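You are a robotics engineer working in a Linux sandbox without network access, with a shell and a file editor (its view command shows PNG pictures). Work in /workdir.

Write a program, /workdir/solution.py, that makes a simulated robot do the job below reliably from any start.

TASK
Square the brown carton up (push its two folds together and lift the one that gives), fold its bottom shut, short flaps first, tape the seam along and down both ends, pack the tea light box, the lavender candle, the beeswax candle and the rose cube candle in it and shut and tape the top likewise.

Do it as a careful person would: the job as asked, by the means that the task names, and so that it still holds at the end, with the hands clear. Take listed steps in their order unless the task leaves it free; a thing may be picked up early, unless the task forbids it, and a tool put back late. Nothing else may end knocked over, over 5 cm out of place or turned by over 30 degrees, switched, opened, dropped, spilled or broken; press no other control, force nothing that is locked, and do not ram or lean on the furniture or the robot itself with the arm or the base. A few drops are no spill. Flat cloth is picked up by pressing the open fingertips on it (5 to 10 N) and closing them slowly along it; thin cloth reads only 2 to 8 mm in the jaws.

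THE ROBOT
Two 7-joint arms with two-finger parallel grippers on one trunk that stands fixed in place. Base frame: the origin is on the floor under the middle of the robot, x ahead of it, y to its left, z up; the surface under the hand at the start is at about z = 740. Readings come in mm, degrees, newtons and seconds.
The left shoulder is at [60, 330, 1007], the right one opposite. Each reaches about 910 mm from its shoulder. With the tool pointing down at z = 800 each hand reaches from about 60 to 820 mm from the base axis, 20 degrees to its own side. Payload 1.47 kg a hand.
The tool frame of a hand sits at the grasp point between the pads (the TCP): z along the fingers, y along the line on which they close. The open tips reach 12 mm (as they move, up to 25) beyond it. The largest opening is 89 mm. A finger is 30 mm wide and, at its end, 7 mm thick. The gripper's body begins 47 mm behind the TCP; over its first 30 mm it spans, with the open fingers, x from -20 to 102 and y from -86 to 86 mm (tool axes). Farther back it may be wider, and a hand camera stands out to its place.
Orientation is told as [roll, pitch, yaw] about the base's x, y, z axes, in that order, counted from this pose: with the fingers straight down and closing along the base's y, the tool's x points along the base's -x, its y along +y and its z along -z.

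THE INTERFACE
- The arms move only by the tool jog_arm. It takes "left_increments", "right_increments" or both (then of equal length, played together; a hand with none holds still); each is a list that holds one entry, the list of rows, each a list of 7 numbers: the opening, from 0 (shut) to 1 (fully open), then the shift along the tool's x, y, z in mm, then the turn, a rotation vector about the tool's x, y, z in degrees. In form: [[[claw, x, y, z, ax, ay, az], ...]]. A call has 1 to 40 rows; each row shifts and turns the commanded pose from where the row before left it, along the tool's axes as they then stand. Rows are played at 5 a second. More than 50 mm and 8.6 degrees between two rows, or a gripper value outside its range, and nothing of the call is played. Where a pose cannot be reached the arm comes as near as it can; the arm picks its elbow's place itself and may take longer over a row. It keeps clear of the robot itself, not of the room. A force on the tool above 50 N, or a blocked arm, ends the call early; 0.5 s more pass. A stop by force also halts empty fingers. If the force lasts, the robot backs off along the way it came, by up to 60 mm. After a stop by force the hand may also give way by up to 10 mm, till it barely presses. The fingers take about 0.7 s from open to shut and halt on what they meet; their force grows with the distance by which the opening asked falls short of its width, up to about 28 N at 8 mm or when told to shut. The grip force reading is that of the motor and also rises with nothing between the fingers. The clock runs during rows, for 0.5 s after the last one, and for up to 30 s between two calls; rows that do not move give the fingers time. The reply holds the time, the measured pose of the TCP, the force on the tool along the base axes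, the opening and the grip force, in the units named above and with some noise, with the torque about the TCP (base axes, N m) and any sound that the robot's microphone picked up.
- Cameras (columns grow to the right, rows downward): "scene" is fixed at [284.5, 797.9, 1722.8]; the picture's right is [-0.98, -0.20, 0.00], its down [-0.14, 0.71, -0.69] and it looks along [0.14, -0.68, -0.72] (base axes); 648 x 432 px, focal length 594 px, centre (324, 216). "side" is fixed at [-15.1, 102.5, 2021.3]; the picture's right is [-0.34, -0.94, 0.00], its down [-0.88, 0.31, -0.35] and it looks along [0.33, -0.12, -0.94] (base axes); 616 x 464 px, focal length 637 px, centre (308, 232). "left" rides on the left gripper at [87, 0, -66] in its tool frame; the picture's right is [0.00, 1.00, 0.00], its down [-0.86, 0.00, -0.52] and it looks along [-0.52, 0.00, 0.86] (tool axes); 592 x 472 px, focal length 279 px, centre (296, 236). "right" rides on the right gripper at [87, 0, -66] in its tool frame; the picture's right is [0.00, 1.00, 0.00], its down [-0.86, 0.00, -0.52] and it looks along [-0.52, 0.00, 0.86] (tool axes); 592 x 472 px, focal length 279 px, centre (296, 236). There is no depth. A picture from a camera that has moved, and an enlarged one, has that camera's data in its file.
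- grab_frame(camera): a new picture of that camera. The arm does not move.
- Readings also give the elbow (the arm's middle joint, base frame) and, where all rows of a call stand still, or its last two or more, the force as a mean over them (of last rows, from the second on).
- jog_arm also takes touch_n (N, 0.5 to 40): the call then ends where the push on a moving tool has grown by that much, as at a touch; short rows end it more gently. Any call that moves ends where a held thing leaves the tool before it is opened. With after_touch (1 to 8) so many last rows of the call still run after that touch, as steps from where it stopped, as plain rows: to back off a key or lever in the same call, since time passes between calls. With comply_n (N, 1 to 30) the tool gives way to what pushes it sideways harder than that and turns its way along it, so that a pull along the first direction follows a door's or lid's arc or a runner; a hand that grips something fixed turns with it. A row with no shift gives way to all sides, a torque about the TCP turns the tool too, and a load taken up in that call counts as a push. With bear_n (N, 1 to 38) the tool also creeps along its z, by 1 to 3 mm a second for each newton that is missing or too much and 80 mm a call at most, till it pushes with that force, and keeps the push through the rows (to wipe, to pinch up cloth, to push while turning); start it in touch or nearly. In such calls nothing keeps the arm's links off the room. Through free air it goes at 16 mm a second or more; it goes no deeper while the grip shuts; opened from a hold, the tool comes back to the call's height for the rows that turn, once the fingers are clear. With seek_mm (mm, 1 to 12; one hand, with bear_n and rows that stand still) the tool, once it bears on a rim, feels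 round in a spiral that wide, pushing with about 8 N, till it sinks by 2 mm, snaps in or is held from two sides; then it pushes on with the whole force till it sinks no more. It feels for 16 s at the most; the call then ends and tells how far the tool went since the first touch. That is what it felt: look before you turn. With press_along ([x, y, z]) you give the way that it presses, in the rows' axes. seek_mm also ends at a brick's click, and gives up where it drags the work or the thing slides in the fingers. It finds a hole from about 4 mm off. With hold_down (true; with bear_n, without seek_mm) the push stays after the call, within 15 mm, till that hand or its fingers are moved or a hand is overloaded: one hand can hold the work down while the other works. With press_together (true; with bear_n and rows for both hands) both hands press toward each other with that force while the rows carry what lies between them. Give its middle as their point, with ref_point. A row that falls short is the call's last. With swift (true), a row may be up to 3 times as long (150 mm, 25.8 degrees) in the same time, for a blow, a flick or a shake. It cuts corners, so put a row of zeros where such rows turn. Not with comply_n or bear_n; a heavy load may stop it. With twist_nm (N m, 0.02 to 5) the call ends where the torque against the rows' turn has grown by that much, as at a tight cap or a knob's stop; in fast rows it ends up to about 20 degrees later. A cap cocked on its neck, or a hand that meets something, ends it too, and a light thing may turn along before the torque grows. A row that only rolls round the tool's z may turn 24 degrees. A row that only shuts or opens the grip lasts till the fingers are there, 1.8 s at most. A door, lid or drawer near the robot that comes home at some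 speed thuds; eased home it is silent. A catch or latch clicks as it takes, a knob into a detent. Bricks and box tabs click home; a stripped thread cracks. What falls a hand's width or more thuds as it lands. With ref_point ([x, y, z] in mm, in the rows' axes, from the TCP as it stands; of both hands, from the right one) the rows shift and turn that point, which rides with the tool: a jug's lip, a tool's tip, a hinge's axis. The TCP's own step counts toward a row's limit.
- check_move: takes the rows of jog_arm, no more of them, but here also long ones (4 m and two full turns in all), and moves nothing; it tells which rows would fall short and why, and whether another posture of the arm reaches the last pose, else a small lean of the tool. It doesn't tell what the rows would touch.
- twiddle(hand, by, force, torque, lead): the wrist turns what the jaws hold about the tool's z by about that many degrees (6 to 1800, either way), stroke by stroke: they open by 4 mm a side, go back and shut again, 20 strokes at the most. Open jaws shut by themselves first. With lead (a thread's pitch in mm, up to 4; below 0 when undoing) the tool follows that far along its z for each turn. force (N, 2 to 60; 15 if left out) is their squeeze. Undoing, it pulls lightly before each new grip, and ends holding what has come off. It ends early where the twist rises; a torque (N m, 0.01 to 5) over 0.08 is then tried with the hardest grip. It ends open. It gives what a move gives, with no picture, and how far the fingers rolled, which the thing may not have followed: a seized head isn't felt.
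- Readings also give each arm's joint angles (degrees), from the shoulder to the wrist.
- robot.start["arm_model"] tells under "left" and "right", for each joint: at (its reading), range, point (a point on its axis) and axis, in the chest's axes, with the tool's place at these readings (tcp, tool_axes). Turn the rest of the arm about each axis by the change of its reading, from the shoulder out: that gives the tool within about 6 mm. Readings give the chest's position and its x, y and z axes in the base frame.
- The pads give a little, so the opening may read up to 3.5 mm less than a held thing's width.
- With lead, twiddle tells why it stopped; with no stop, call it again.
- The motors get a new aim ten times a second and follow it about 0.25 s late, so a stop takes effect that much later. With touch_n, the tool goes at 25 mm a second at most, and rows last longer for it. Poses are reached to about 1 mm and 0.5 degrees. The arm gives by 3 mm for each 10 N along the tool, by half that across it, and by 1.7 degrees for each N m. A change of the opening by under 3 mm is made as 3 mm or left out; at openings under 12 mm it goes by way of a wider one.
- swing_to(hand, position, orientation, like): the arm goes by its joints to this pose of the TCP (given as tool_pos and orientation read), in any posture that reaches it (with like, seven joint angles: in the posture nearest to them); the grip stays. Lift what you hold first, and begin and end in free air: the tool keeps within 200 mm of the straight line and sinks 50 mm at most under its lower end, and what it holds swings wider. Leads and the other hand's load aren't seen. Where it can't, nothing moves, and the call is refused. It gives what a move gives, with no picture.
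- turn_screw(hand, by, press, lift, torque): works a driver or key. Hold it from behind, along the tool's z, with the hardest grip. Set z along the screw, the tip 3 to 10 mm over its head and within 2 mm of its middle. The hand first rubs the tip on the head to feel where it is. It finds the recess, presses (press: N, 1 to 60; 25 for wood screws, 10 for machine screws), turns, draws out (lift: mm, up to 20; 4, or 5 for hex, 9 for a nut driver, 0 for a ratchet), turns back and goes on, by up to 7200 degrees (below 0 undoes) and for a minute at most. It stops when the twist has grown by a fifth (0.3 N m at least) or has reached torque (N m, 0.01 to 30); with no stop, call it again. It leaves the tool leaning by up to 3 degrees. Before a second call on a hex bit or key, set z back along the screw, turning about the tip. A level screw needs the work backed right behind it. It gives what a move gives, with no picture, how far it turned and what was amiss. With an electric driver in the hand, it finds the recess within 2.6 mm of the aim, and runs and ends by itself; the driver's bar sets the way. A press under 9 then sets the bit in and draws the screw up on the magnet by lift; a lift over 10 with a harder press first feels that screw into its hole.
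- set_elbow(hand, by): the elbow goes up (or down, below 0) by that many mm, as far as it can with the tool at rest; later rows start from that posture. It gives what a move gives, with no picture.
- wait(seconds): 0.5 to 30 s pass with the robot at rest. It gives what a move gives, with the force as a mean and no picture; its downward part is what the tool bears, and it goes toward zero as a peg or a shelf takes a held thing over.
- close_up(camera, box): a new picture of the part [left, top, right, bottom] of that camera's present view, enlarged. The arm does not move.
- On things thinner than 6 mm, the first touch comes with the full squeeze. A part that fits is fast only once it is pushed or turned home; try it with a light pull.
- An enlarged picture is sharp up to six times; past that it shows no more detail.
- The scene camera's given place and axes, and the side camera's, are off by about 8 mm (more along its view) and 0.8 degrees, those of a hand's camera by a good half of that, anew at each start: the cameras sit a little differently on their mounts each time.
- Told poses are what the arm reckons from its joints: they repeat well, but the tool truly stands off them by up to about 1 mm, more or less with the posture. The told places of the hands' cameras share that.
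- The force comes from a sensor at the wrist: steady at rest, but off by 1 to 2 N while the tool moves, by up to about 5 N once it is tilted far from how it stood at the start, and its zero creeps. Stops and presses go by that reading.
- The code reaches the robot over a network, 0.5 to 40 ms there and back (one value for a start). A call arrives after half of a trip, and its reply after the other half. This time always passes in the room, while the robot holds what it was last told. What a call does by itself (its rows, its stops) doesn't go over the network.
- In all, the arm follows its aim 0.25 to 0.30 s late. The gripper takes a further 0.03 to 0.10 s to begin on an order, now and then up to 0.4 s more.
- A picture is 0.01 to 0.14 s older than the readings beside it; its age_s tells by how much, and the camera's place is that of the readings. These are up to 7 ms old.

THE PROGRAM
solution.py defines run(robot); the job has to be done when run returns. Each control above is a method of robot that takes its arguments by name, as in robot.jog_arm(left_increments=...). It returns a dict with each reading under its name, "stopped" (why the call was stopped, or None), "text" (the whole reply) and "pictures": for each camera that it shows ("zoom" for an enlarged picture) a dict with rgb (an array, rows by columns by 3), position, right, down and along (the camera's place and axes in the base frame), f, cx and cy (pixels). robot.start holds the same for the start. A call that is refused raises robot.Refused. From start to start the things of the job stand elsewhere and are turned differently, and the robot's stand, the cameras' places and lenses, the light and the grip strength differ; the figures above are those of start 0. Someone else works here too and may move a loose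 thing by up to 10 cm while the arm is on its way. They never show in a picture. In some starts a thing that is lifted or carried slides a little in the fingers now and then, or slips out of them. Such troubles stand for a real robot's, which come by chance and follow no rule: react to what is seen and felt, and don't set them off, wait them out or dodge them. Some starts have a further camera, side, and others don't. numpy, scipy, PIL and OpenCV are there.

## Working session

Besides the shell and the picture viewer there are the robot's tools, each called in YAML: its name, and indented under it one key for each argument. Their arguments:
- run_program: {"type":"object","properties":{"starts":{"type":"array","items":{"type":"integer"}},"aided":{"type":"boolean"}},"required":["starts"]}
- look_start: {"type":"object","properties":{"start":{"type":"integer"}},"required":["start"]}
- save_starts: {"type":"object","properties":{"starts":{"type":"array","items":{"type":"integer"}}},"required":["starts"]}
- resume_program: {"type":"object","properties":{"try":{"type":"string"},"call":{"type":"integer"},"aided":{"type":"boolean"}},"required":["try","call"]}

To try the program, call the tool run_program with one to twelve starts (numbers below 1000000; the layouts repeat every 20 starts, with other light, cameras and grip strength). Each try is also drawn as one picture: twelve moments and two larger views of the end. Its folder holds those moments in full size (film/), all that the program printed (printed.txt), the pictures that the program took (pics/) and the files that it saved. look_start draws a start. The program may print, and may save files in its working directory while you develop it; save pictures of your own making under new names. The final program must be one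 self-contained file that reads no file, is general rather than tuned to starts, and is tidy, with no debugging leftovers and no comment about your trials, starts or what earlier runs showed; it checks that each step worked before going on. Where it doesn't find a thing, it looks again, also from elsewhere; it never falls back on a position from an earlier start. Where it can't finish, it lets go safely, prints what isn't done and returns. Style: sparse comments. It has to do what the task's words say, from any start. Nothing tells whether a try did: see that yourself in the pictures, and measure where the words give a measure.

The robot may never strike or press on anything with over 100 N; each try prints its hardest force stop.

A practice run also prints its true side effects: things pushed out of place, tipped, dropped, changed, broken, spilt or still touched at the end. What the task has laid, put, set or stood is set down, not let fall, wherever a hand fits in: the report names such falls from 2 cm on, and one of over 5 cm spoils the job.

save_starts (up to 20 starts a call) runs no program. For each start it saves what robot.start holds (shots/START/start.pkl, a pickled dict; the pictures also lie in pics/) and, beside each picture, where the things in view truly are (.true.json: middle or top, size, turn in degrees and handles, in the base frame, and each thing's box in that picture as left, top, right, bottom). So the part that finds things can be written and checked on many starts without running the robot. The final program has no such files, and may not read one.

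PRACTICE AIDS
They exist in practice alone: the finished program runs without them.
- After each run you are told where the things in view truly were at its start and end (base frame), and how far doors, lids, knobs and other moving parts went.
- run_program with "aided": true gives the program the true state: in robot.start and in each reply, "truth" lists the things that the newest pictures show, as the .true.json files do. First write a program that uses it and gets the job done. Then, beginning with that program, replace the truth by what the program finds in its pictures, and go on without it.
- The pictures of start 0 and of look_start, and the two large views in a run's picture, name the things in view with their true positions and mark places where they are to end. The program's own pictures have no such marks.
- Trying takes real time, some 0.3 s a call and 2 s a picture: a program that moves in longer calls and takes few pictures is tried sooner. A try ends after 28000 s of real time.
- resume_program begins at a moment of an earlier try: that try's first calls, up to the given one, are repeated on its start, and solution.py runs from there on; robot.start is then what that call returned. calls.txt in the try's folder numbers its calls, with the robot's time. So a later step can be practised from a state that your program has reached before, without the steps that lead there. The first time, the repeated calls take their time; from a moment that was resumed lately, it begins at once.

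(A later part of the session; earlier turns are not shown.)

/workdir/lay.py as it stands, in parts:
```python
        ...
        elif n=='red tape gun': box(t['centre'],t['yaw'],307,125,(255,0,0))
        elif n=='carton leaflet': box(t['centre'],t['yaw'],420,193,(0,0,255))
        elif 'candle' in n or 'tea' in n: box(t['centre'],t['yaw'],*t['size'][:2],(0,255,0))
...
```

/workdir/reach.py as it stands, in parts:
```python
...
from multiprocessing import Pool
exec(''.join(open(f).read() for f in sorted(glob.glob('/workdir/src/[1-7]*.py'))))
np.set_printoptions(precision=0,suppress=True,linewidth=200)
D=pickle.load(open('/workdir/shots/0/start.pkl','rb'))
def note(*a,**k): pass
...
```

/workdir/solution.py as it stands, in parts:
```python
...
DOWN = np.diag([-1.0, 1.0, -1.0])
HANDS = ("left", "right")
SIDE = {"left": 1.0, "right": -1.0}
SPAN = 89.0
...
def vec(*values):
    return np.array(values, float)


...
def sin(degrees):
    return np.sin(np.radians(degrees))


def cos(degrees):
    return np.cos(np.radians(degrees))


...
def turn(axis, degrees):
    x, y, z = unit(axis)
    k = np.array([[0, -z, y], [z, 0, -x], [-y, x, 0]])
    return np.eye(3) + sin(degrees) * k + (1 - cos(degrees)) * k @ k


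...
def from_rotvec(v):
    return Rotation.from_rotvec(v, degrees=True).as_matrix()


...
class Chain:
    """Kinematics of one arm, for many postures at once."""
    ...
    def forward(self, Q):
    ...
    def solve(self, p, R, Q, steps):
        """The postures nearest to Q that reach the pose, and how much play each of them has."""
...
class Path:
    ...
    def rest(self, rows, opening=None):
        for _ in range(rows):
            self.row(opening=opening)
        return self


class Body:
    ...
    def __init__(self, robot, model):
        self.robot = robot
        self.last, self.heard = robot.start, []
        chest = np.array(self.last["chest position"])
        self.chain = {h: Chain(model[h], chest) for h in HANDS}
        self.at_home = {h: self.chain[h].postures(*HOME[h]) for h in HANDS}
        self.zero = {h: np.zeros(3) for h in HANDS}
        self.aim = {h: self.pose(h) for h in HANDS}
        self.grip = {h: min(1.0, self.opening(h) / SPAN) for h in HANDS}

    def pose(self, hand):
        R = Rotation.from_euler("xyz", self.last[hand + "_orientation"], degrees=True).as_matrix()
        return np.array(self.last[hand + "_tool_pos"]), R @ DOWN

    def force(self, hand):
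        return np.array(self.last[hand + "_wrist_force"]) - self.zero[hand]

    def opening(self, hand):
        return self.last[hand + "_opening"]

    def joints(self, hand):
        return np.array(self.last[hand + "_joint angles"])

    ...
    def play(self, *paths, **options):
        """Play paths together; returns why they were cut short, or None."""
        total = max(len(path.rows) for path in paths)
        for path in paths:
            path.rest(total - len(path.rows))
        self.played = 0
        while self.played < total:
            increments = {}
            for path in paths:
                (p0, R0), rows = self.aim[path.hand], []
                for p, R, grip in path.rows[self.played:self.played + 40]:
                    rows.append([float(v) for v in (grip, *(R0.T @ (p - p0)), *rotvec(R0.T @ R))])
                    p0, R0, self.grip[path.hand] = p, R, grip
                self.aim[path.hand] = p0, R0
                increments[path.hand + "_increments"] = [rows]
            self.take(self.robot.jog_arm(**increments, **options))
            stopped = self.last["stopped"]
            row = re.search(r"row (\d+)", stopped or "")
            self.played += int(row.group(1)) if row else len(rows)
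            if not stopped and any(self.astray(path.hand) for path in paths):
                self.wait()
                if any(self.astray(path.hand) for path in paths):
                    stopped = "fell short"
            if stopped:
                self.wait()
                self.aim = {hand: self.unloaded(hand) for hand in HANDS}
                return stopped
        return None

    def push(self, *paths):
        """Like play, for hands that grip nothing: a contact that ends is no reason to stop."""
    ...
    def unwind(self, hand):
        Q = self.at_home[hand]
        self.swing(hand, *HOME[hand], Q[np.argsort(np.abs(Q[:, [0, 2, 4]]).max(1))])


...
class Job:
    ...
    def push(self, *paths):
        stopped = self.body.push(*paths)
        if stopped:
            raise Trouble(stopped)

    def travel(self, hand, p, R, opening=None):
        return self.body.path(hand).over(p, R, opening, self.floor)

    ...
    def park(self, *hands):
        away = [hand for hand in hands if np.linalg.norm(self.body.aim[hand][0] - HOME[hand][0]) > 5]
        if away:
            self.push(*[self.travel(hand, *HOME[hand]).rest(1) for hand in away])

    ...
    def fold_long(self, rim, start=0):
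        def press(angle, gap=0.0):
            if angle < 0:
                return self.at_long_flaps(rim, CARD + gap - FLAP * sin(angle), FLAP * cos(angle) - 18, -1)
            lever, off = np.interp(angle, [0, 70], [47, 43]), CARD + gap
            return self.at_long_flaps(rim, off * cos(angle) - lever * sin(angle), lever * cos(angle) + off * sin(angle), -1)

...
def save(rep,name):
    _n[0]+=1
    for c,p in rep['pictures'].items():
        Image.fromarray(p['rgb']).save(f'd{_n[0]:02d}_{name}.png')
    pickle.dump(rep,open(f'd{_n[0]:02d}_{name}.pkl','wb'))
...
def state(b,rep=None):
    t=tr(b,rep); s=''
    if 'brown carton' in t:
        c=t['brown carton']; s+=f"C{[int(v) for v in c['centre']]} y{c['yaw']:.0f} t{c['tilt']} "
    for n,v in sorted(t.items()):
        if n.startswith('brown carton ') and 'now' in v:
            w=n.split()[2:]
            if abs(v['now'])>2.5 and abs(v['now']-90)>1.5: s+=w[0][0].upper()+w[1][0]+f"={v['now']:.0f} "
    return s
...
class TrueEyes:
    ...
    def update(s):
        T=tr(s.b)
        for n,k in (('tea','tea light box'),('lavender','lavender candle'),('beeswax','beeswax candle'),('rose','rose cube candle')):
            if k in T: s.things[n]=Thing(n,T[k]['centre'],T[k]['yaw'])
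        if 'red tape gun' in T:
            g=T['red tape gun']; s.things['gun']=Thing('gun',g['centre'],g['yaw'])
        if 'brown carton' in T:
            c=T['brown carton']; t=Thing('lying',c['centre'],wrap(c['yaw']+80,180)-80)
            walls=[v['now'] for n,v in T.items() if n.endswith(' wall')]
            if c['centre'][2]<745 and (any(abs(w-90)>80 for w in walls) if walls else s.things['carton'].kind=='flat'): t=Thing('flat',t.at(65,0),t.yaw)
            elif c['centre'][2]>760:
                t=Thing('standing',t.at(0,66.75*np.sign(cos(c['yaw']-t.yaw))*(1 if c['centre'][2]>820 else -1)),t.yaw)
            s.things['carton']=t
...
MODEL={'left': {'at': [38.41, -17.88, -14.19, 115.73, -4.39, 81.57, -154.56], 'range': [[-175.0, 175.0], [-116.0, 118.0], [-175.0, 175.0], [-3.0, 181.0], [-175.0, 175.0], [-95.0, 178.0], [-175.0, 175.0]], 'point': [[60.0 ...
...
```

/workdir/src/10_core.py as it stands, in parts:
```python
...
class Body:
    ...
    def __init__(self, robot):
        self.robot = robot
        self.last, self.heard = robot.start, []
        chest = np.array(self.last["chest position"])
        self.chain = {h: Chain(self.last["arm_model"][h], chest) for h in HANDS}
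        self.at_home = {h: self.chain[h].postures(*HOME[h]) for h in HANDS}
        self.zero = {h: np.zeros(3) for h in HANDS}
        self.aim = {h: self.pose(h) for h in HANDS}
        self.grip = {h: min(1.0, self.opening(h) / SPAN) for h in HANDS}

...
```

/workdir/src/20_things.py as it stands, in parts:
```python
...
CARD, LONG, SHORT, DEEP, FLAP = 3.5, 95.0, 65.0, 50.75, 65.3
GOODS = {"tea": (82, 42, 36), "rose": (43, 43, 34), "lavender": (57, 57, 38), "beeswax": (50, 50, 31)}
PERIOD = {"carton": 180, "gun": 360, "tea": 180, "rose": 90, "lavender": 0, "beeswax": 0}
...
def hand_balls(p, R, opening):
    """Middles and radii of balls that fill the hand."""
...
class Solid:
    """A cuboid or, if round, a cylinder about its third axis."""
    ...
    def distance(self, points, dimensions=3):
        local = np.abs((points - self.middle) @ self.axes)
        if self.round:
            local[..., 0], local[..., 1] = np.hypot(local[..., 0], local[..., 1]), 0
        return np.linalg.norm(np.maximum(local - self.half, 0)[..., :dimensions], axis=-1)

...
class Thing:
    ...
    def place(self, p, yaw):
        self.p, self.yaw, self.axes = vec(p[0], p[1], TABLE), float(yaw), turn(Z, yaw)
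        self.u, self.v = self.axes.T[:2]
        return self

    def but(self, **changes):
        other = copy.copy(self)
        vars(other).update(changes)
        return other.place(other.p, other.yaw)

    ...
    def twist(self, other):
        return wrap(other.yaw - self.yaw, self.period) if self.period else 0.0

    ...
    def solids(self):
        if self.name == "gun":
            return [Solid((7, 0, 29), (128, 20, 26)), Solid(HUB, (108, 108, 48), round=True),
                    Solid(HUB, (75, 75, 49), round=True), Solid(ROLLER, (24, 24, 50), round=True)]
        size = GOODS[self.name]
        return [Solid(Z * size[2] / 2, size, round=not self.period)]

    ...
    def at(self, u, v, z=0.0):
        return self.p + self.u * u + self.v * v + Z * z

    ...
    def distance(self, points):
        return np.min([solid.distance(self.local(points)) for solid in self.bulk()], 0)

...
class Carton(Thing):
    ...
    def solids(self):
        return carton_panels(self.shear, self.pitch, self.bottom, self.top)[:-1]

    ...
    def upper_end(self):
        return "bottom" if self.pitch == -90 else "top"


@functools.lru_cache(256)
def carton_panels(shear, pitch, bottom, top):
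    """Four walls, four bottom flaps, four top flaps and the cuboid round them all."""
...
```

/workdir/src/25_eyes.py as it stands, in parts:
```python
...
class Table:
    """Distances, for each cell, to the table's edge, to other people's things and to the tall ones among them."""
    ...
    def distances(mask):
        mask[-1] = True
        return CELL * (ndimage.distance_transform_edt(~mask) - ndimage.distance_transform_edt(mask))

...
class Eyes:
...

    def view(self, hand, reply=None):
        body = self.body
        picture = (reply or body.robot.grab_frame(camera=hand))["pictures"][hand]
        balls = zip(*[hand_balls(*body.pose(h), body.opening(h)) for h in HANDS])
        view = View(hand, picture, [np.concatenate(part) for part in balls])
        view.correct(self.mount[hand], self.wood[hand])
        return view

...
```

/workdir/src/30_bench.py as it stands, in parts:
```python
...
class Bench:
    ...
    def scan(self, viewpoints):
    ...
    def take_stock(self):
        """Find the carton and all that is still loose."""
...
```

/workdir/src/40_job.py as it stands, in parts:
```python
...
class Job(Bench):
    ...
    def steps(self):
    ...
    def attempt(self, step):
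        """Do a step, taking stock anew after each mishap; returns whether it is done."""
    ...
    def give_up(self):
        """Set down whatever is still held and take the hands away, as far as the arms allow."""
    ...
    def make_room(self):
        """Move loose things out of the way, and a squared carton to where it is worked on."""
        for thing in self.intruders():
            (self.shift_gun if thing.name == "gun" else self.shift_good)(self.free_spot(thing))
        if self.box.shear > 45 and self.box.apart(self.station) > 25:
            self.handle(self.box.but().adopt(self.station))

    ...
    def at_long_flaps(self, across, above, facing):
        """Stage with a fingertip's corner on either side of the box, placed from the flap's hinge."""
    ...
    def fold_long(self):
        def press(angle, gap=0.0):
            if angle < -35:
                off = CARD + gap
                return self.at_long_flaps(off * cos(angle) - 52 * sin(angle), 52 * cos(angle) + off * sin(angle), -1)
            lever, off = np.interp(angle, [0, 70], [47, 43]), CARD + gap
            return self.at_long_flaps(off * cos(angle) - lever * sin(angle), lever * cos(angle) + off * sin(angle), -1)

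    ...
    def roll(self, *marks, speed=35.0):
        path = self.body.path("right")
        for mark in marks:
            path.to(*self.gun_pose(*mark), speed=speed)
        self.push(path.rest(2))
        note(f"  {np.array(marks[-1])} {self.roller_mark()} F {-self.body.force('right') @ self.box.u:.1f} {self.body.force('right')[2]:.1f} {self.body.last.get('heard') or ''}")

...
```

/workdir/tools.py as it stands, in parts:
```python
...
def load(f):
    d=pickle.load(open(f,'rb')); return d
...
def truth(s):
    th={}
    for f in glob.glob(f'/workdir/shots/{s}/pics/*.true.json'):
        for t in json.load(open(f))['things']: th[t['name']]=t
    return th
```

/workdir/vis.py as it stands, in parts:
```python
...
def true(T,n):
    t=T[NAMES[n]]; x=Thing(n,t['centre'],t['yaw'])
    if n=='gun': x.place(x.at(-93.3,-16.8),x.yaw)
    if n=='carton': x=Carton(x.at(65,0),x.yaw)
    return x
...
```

```bash
cd /workdir && python3 - <<'E'
s=open('src/40_job.py').read()
s=s.replace('''            if angle < -35:
                off = CARD + gap
                return self.at_long_flaps(off * cos(angle) - 52 * sin(angle), 52 * cos(angle) + off * sin(angle), -1)
''','''            if angle < 0:
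                return self.at_long_flaps(CARD + gap - FLAP * sin(angle), FLAP * cos(angle) - 18, -1)
''')
open('src/40_job.py','w').write(s)
s=open('src/20_things.py').read()
s=s.replace('''        return "bottom" if self.pitch == -90 else "top"
''','''        return "bottom" if self.pitch == -90 else "top"

    def upper_flaps(self):
        return getattr(self, self.upper_end())
''')
open('src/20_things.py','w').write(s)
E
cat > src/80_dev.py <<'E'


# ---------------------------------------------------------------- DEV
import pickle,builtins,time,zlib,base64,traceback
from PIL import Image
np.set_printoptions(precision=1, suppress=True, linewidth=260)
class D: T={}; fresh=set(); calls=0; t=0.0; job=None; n=0; said={}; t0=time.time()
def print(*a,**k):
    with open('log.txt','a') as f: builtins.print(*a,file=f,**k)
def note(text,show=True):
    if show: print(f'{D.t:4.0f}',text)
NAMES={'tea':'tea light box','lavender':'lavender candle','beeswax':'beeswax candle','rose':'rose cube candle','gun':'red tape gun','carton':'brown carton'}
class Spy:
    def __init__(s,robot):
        s.r=robot; s.Refused=robot.Refused; s.start=dict(robot.start); s.start.setdefault('arm_model',MODEL); s.see(s.start)
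    def see(s,rep):
        D.t=rep.get('time',D.t)
        if 'truth' not in rep: return
        new={t['name']:t for t in rep['truth']}
        for k,n in NAMES.items():
            if n in new and n in D.T and D.job:
                d=np.linalg.norm(vec(*new[n]['centre'])-D.T[n]['centre']); j=D.job
                if d>12 and not (j.held and j.taken.name==k) and not (k=='carton' and any(f.name in('handle','square') for f in traceback.extract_stack()) and not any(f.name=='gather' for f in traceback.extract_stack())):
                    r=rep if 'time' in rep else j.body.last
                    note(f"!!JUMP {k} {d:.0f} {D.T[n]['centre']}->{new[n]['centre']} yaw {D.T[n]['yaw']}->{new[n]['yaw']} fresh={n in D.fresh} call {D.calls} dist {[(int(np.linalg.norm(vec(*q[h+'_tool_pos'])-D.T[n]['centre']))) for q in (j.body.last,r) for h in HANDS]} {[f.name for f in traceback.extract_stack()][-9:-4]}")
        D.T.update(new); D.fresh=set(new)
    def __getattr__(s,name):
        def call(**k):
            D.calls+=1; rep=getattr(s.r,name)(**k); s.see(rep); st=rep.get('stopped')
            if st and 'as was asked' not in st: note(f'STOP {name} {st[:120]}','left the tool' not in st or D.job.held)
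            h=set(re.findall(r'\w+',rep.get('heard') or ''))-{'rip','snap'}
            if h: note(f'HEARD {h}')
            return rep
        return call
def true_thing(x):
    t=D.T.get(NAMES[x.name])
    if not t: return None
    y=x.but(p=t['centre'],yaw=t['yaw'])
    if x.name=='gun': y.place(y.at(-93.3,-16.8),y.yaw)
    if x.name=='carton':
        y.place(y.p,x.yaw+x.twist(y)); y.place(y.p-y.axes@x.solids()[0].middle,y.yaw)
    return y
def error(x):
    y=true_thing(x)
    if y is None: return f'at {x.p[:2].round()} {x.yaw:.0f}'
    return f"err {(x.p-y.p)[:2]} {y.twist(x):.1f}"+('' if NAMES[x.name] in D.fresh else ' stale')+(f" tilt {D.T[NAMES[x.name]]['tilt']}" if x.name!='carton' and D.T[NAMES[x.name]]['tilt']>2 else '')
def state(flaps=False):
    s=''
    if 'brown carton' in D.T:
        c=D.T['brown carton']; s+=f"C{[int(v) for v in c['centre']]} y{c['yaw']:.0f} t{c['tilt']} "
    for n,v in sorted(D.T.items()):
        if n.startswith('brown carton ') and 'now' in v and n in D.fresh:
            w=n.split()[2:]
            if (w[1]==D.job.box.upper_end() and flaps) or (w[1]=='wall' and (not flaps or abs(v['now']-90)>2)): s+=w[0][0].upper()+w[1][0]+f"={v['now']:.0f} "
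    return s
def gun_true(j):
    if 'red tape gun' not in D.fresh: return ''
    g=D.T['red tape gun']; p,R=j.body.pose('right'); at,A=j.gun_grip; G=R@A.T
    return f"resid {G.T@(vec(*g['centre'])-p)+at-(93.3,16.8,29)} {[G.T@(vec(*h)-p)+at-(0,0,29) for h in g.get('handles',[])]}"
_view=Eyes.view
def _saved(self,hand):
    rep=self.body.robot.grab_frame(camera=hand); v=_view(self,hand,rep); D.n+=1; b=self.body; j=D.job
    pic=dict(rep['pictures'][hand]); where=[f.name for f in traceback.extract_stack() if hasattr(Job,f.name) and f.name!='attempt']
    name=f"v{D.n:03d}_{where[0]}_{where[-1]}_{hand}" if where else f'v{D.n:03d}_{hand}'
    Image.fromarray(pic.pop('rgb')).save(name+'.png')
    with open('views.pkl','ab') as f: pickle.dump(dict(name=name,hand=hand,pic=pic,poses=[(*b.pose(h),b.opening(h)) for h in HANDS],mount=self.mount[hand],wood=self.wood[hand],T=dict(D.T),fresh=D.fresh,box=dict(vars(j.box)),t=D.t),f)
    return v
Eyes.view=_saved
def freeze(j,k):
    st=dict(k=k,box=vars(j.box),loose={n:vars(t) for n,t in j.loose.items()},station=vars(j.station),gun_place=vars(j.gun_place),
            maps={n:m.astype(np.int16) for n,m in j.table.maps.items()},mount=j.eyes.mount,wood=j.eyes.wood,calls=D.calls)
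    pickle.dump(st,open(f'state{k}.pkl','wb'))
def thaw(j,st):
    vars(j.box).update(st['box']); j.station=j.box.but(**st['station']); j.gun_place=j.loose['gun'].but(**st['gun_place'])
    j.loose={n:j.loose[n].but(**v) for n,v in st['loose'].items()}; j.table=Table.__new__(Table); j.table.maps=st['maps']
    j.eyes.mount,j.eyes.wood=st['mount'],st['wood']; D.calls=st['calls']; return st['k']
def run(robot):
    j=D.job=Job(Spy(robot)); first=thaw(j,pickle.loads(zlib.decompress(base64.b64decode(STATE)))) if STATE else 0
    try:
        if not STATE:
            j.attempt(lambda:None); note(f'station {j.station.p[:2]} box {j.box.p[:2]} {j.box.yaw:.0f}')
        for k,(name,step) in list(enumerate(j.steps()))[first:LAST+1]:
            fresh=j.looked is j.body.last; j.body.wait()
            if fresh: j.looked=j.body.last
            freeze(j,k); note(f'#### {k} {name} (call {D.calls}, real {time.time()-D.t0:.0f})')
            if not j.attempt(step):
                j.give_up(); note(f'GAVE UP {name}'); builtins.print('GAVE UP',name); break
        else: j.park(*HANDS)
    except Exception as e:
        note(f'CRASH {e!r} {[(f.name,f.lineno) for f in traceback.extract_tb(e.__traceback__)]}'); builtins.print('CRASH')
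    j.body.wait(); note(f'END {state(True)} real {time.time()-D.t0:.0f} cpu {time.process_time():.0f}')
E
cat > build.py <<'E'
"""build.py final | dev LAST [statefile]"""
import sys,glob,pickle,zlib,base64,re
s=''.join(open(f).read() for f in sorted(glob.glob('src/[1-7]*.py')))
if sys.argv[1]=='final':
    s=re.sub(r'(?m)^ *note\(.*\n','',s).replace('def view(self, hand, reply=None)','def view(self, hand)').replace('(reply or body.robot.grab_frame(camera=hand))','body.robot.grab_frame(camera=hand)')
else:
    m=pickle.load(open('shots/0/start.pkl','rb'))['arm_model']
    st=base64.b64encode(zlib.compress(open(sys.argv[3],'rb').read())) if len(sys.argv)>3 else None
    s+=open('src/80_dev.py').read()+f'\nMODEL={m!r}\nLAST={int(sys.argv[2])}\nSTATE={st!r}\n'
open('solution.py','w').write(s)
compile(s,'solution.py','exec')
E
cat > fake.py <<'E'
"""Offline dry run: kinematics only."""
import sys,glob,pickle,json,time,builtins
src=''.join(open(f).read() for f in sorted(glob.glob('/workdir/src/[1-7]*.py')))
open('/tmp/fake_src.py','w').write(src); exec(compile(src,'/tmp/fake_src.py','exec'))
np.set_printoptions(precision=0,suppress=True,linewidth=200)
V=len(sys.argv)<3
def note(t,show=True):
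    if show and (t.startswith(('limber','glide')) and (V or t.startswith('limber') and max(eval(t[t.index('['):t.index(']')+1]))<8)): print('    ',S.step,t)
def error(x): return ''
def state(x=0): return ''
def gun_true(j): return ''
NAMES={'tea':'tea light box','lavender':'lavender candle','beeswax':'beeswax candle','rose':'rose cube candle','gun':'red tape gun','carton':'brown carton'}
class S: step=''; m={}
def low(k,v): S.m[k]=min(S.m.get(k,1e9),v)
class Fake:
    class Refused(Exception): pass
    def __init__(s,n):
        s.start=pickle.load(open(f'shots/{n}/start.pkl','rb')); s.t=0; ch=np.array(s.start['chest position'])
        s.c={h:Chain(s.start['arm_model'][h],ch) for h in HANDS}; s.q={h:np.array(s.start[h+'_joint angles']) for h in HANDS}
        s.o={h:89. for h in HANDS}; s.aim={h:s.fk(h) for h in HANDS}; s.start.update(s.reply()); s.j=None
    def fk(s,h): p,R=s.c[h].forward(s.q[h][None])[:2]; return p[0],R[0]
    def reply(s):
        r=dict(time=s.t,stopped=None)
        for h in HANDS:
            p,R=s.fk(h); r.update({h+'_tool_pos':p,h+'_orientation':Rotation.from_matrix(R@DOWN).as_euler('xyz',degrees=True),h+'_wrist_force':np.zeros(3),h+'_opening':s.o[h],h+'_joint angles':s.q[h]})
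        return r
    def watch(s):
        L=[]
        for h in HANDS:
            p,R,J,_=s.c[h].forward(s.q[h][None]); B,r=hand_balls(p[0],R[0],s.o[h]); A=np.vstack([np.linspace(J[0,1],J[0,3],5),np.linspace(J[0,3],J[0,5],7)])
            L.append((np.vstack([B,A]),np.r_[r,np.full(12,50)])); B,r=L[-1]
            lf=s.leaf.distance(B)-r; low('leaf',lf.min())
            if s.j and s.j.table:
                for t in s.j.loose.values():
                    if t is not s.j.taken and t is not getattr(s.j,'target',0): low('thing',(t.distance(B)-r).min())
        low('arms',(cdist(L[0][0],L[1][0])-L[0][1][:,None]-L[1][1]).min())
    def jog_arm(s,**k):
        n=max(len(v[0]) for a,v in k.items() if a.endswith('increments'))
        for i in range(n):
            for h in HANDS:
                if h+'_increments' in k:
                    row=np.array(k[h+'_increments'][0][i]); p,R=s.aim[h]
                    assert np.linalg.norm(row[1:4])<=50 and np.linalg.norm(row[4:])<=8.6,row
                    s.aim[h]=p+R@row[1:4],R@from_rotvec(row[4:]); s.o[h]=row[0]*SPAN
                    if getattr(s,'w',None) and s.w[0]==h: s.o[h]=max(s.o[h],s.w[1])
                    if np.abs(row[1:]).max()>1e-6:
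                        Q,pl=s.c[h].solve(*s.aim[h],s.q[h][None],3); s.q[h]=Q[0]; low(h,pl[0])
            if i%2==0: s.watch()
        s.t+=n/5+.5; return s.reply()
    def wait(s,seconds): s.t+=seconds+.5; return s.reply()
    def swing_to(s,hand,position,orientation,like):
        q0=s.q[hand]
        for q in np.linspace(q0,like,6): s.q[hand]=q; s.watch()
        s.aim[hand]=s.fk(hand); s.t+=3; return s.reply()
class Dry(Job):
    def survey(s,*things):
        s.scan(SURVEY) if [s.body.unwind(h) for h in HANDS] else 0
        if s.table is None:
            for x in things:
                t=s.T[NAMES[x.name]]; x.place(t['centre'],t['yaw'])
                if x.name=='gun': x.place(x.at(-93.3,-16.8),x.yaw)
                if x.name=='carton': x.place(x.at(65,0),x.yaw)
    def inspect(s,slack=0,lookout=None):
        s.push(*[s.travel(h,*(lookout or s.overlook)(h)).rest(2) for h in HANDS]); s.looked=s.body.last
    def follow(s,t,v,k): return t.but()
    def feel_table(s,h): return 0
    def bear(s,*a): pass
    def check_gun(s): pass
    def grasp(s,hand,thing,pose,width,sq): s.target=thing; s.body.robot.w=hand,width; super().grasp(hand,thing,pose,width,sq)
    def release(s,*a): super().release(*a); s.body.robot.w=None
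    def lay(s,toward,force,*marks):
        for m in marks: s.roll(m)
        return vec(*marks[-1])
    def handle(s,goal):
        f=s.body.force; s.body.force=lambda h: -SIDE[h]*s.box.u*9 if sys._getframe(1).f_code.co_name=='squeeze' else f(h)
        try: super().handle(goal)
        finally: s.body.force=f
    def free_spot(s,t):
        x=super().free_spot(t); print(f'    shift {t.name} {t.p[:2]} by {(x.p-t.p)[:2]}'); return x
def measure_shear(*a): pass
def measure_flaps(box,v,which,*a): return [box.upper_flaps()[k] for k in which]
def bare_seam(*a): return 0
Eyes.view=lambda *a:None
def dry(n):
    T={}
    for m in (n%20,n%20+20):
        for f in glob.glob(f'shots/{m}/pics/*.true.json'): T.update({t['name']:t for t in json.load(open(f))['things']})
    r=Fake(n); j=r.j=Dry(r); j.T=T; L=T['carton leaflet']; A=turn(Z,L['yaw'])
    r.leaf=Solid(vec(*L['centre'])-A[:,1]*28,(420,6,297),A@turn(X,-27))
    def init(s,views,things):
        f=sorted(glob.glob(f'runs/*_start{n}/state0.pkl'))
        if f: s.maps=pickle.load(open(f[-1],'rb'))['maps']; return
        loc=(GRID-vec(*L['centre']))@A; tall=(np.abs(loc[...,0])<210)&(loc[...,1]>-96)
        s.maps={'edge':s.distances((loc[...,1]<-550)|(loc[...,0]<-290)),'clutter':s.distances(tall|(loc[...,0]>400)),'tall':s.distances(tall)}
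    Table.__init__=init; print('==',n); t0=time.time()
    for name,step in [('begin',lambda:0)]+j.steps():
        S.step=name; S.m={}; j.target=j.taken=None
        try:
            if j.table is None: j.take_stock()
            j.make_room(); step()
        except Trouble as e: print('    TROUBLE',name,e); break
        if name=='begin': print('    station',j.station.p[:2],'box',j.box.p[:2],j.box.yaw)
        bad={k:int(v) for k,v in S.m.items() if V or v<dict(arms=25,leaf=10,thing=3).get(k,3)}
        if bad: print(f'  {r.t:4.0f} {name}: {bad}')
    print(f'  done {r.t:.0f}s cpu {time.time()-t0:.0f}')
for n in sys.argv[1:]: dry(int(n))
E
python3 build.py dev 99 && OMP_NUM_THREADS=1 python3 fake.py 4
```

```text
Traceback (most recent call last):
  File "/workdir/fake.py", line 106, in <module>
    for n in sys.argv[1:]: dry(int(n))
                           ~~~^^^^^^^^
  File "/workdir/fake.py", line 88, in dry
    r=Fake(n); j=r.j=Dry(r); j.T=T; L=T['carton leaflet']; A=turn(Z,L['yaw'])
                                      ~^^^^^^^^^^^^^^^^^^
KeyError: 'carton leaflet'
```

```bash
cd /workdir && python3 - <<'E'
import json,glob
for n in range(20):
    T={}
    for m in (n,n+20):
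        for f in glob.glob(f'shots/{m}/pics/*.true.json'): T.update({t['name']:t for t in json.load(open(f))['things']})
    print(n,[(k,t['centre'],t['yaw']) for k,t in T.items() if 'leaflet' in k],[k for k in ('tea light box','lavender candle','beeswax candle','rose cube candle','red tape gun','brown carton') if k not in T])
E
```

```text
0 [('carton leaflet', [772.0, -50.0, 873.0], -90.0)] []
1 [] []
2 [] []
3 [('carton leaflet', [747.0, -110.0, 873.0], -90.0)] []
4 [] []
5 [] []
6 [('carton leaflet', [739.0, -225.0, 873.0], -90.0)] []
7 [] []
8 [('carton leaflet', [789.0, -225.0, 873.0], -90.0)] []
9 [('carton leaflet', [867.0, -196.0, 873.0], -87.0)] []
10 [('carton leaflet', [787.0, -235.0, 873.0], -86.0)] []
11 [] ['red tape gun']
12 [('carton leaflet', [805.0, -239.0, 873.0], -84.0)] []
13 [] ['red tape gun']
14 [('carton leaflet', [742.0, -231.0, 873.0], -81.0)] []
15 [] []
16 [] ['red tape gun']
17 [('carton leaflet', [752.0, -117.0, 873.0], -85.0)] []
18 [('carton leaflet', [756.0, -185.0, 873.0], -87.0)] []
19 [('carton leaflet', [790.0, -132.0, 873.0], -93.0)] []
```

```bash
cd /workdir && python3 - <<'E'
s=open('src/80_dev.py').read()
s=s.replace("j.attempt(lambda:None); note(","j.attempt(lambda:None) if LAST>=0 else j.take_stock(); freeze(j,0); note(")
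s=s.replace("j.attempt(lambda:None) if LAST>=0 else j.take_stock();","j.take_stock();")
open('src/80_dev.py','w').write(s)
E
python3 build.py dev -1 && grep -n "take_stock(); freeze" solution.py
```

```text
1754:            j.take_stock(); freeze(j,0); note(f'station {j.station.p[:2]} box {j.box.p[:2]} {j.box.yaw:.0f}')
```

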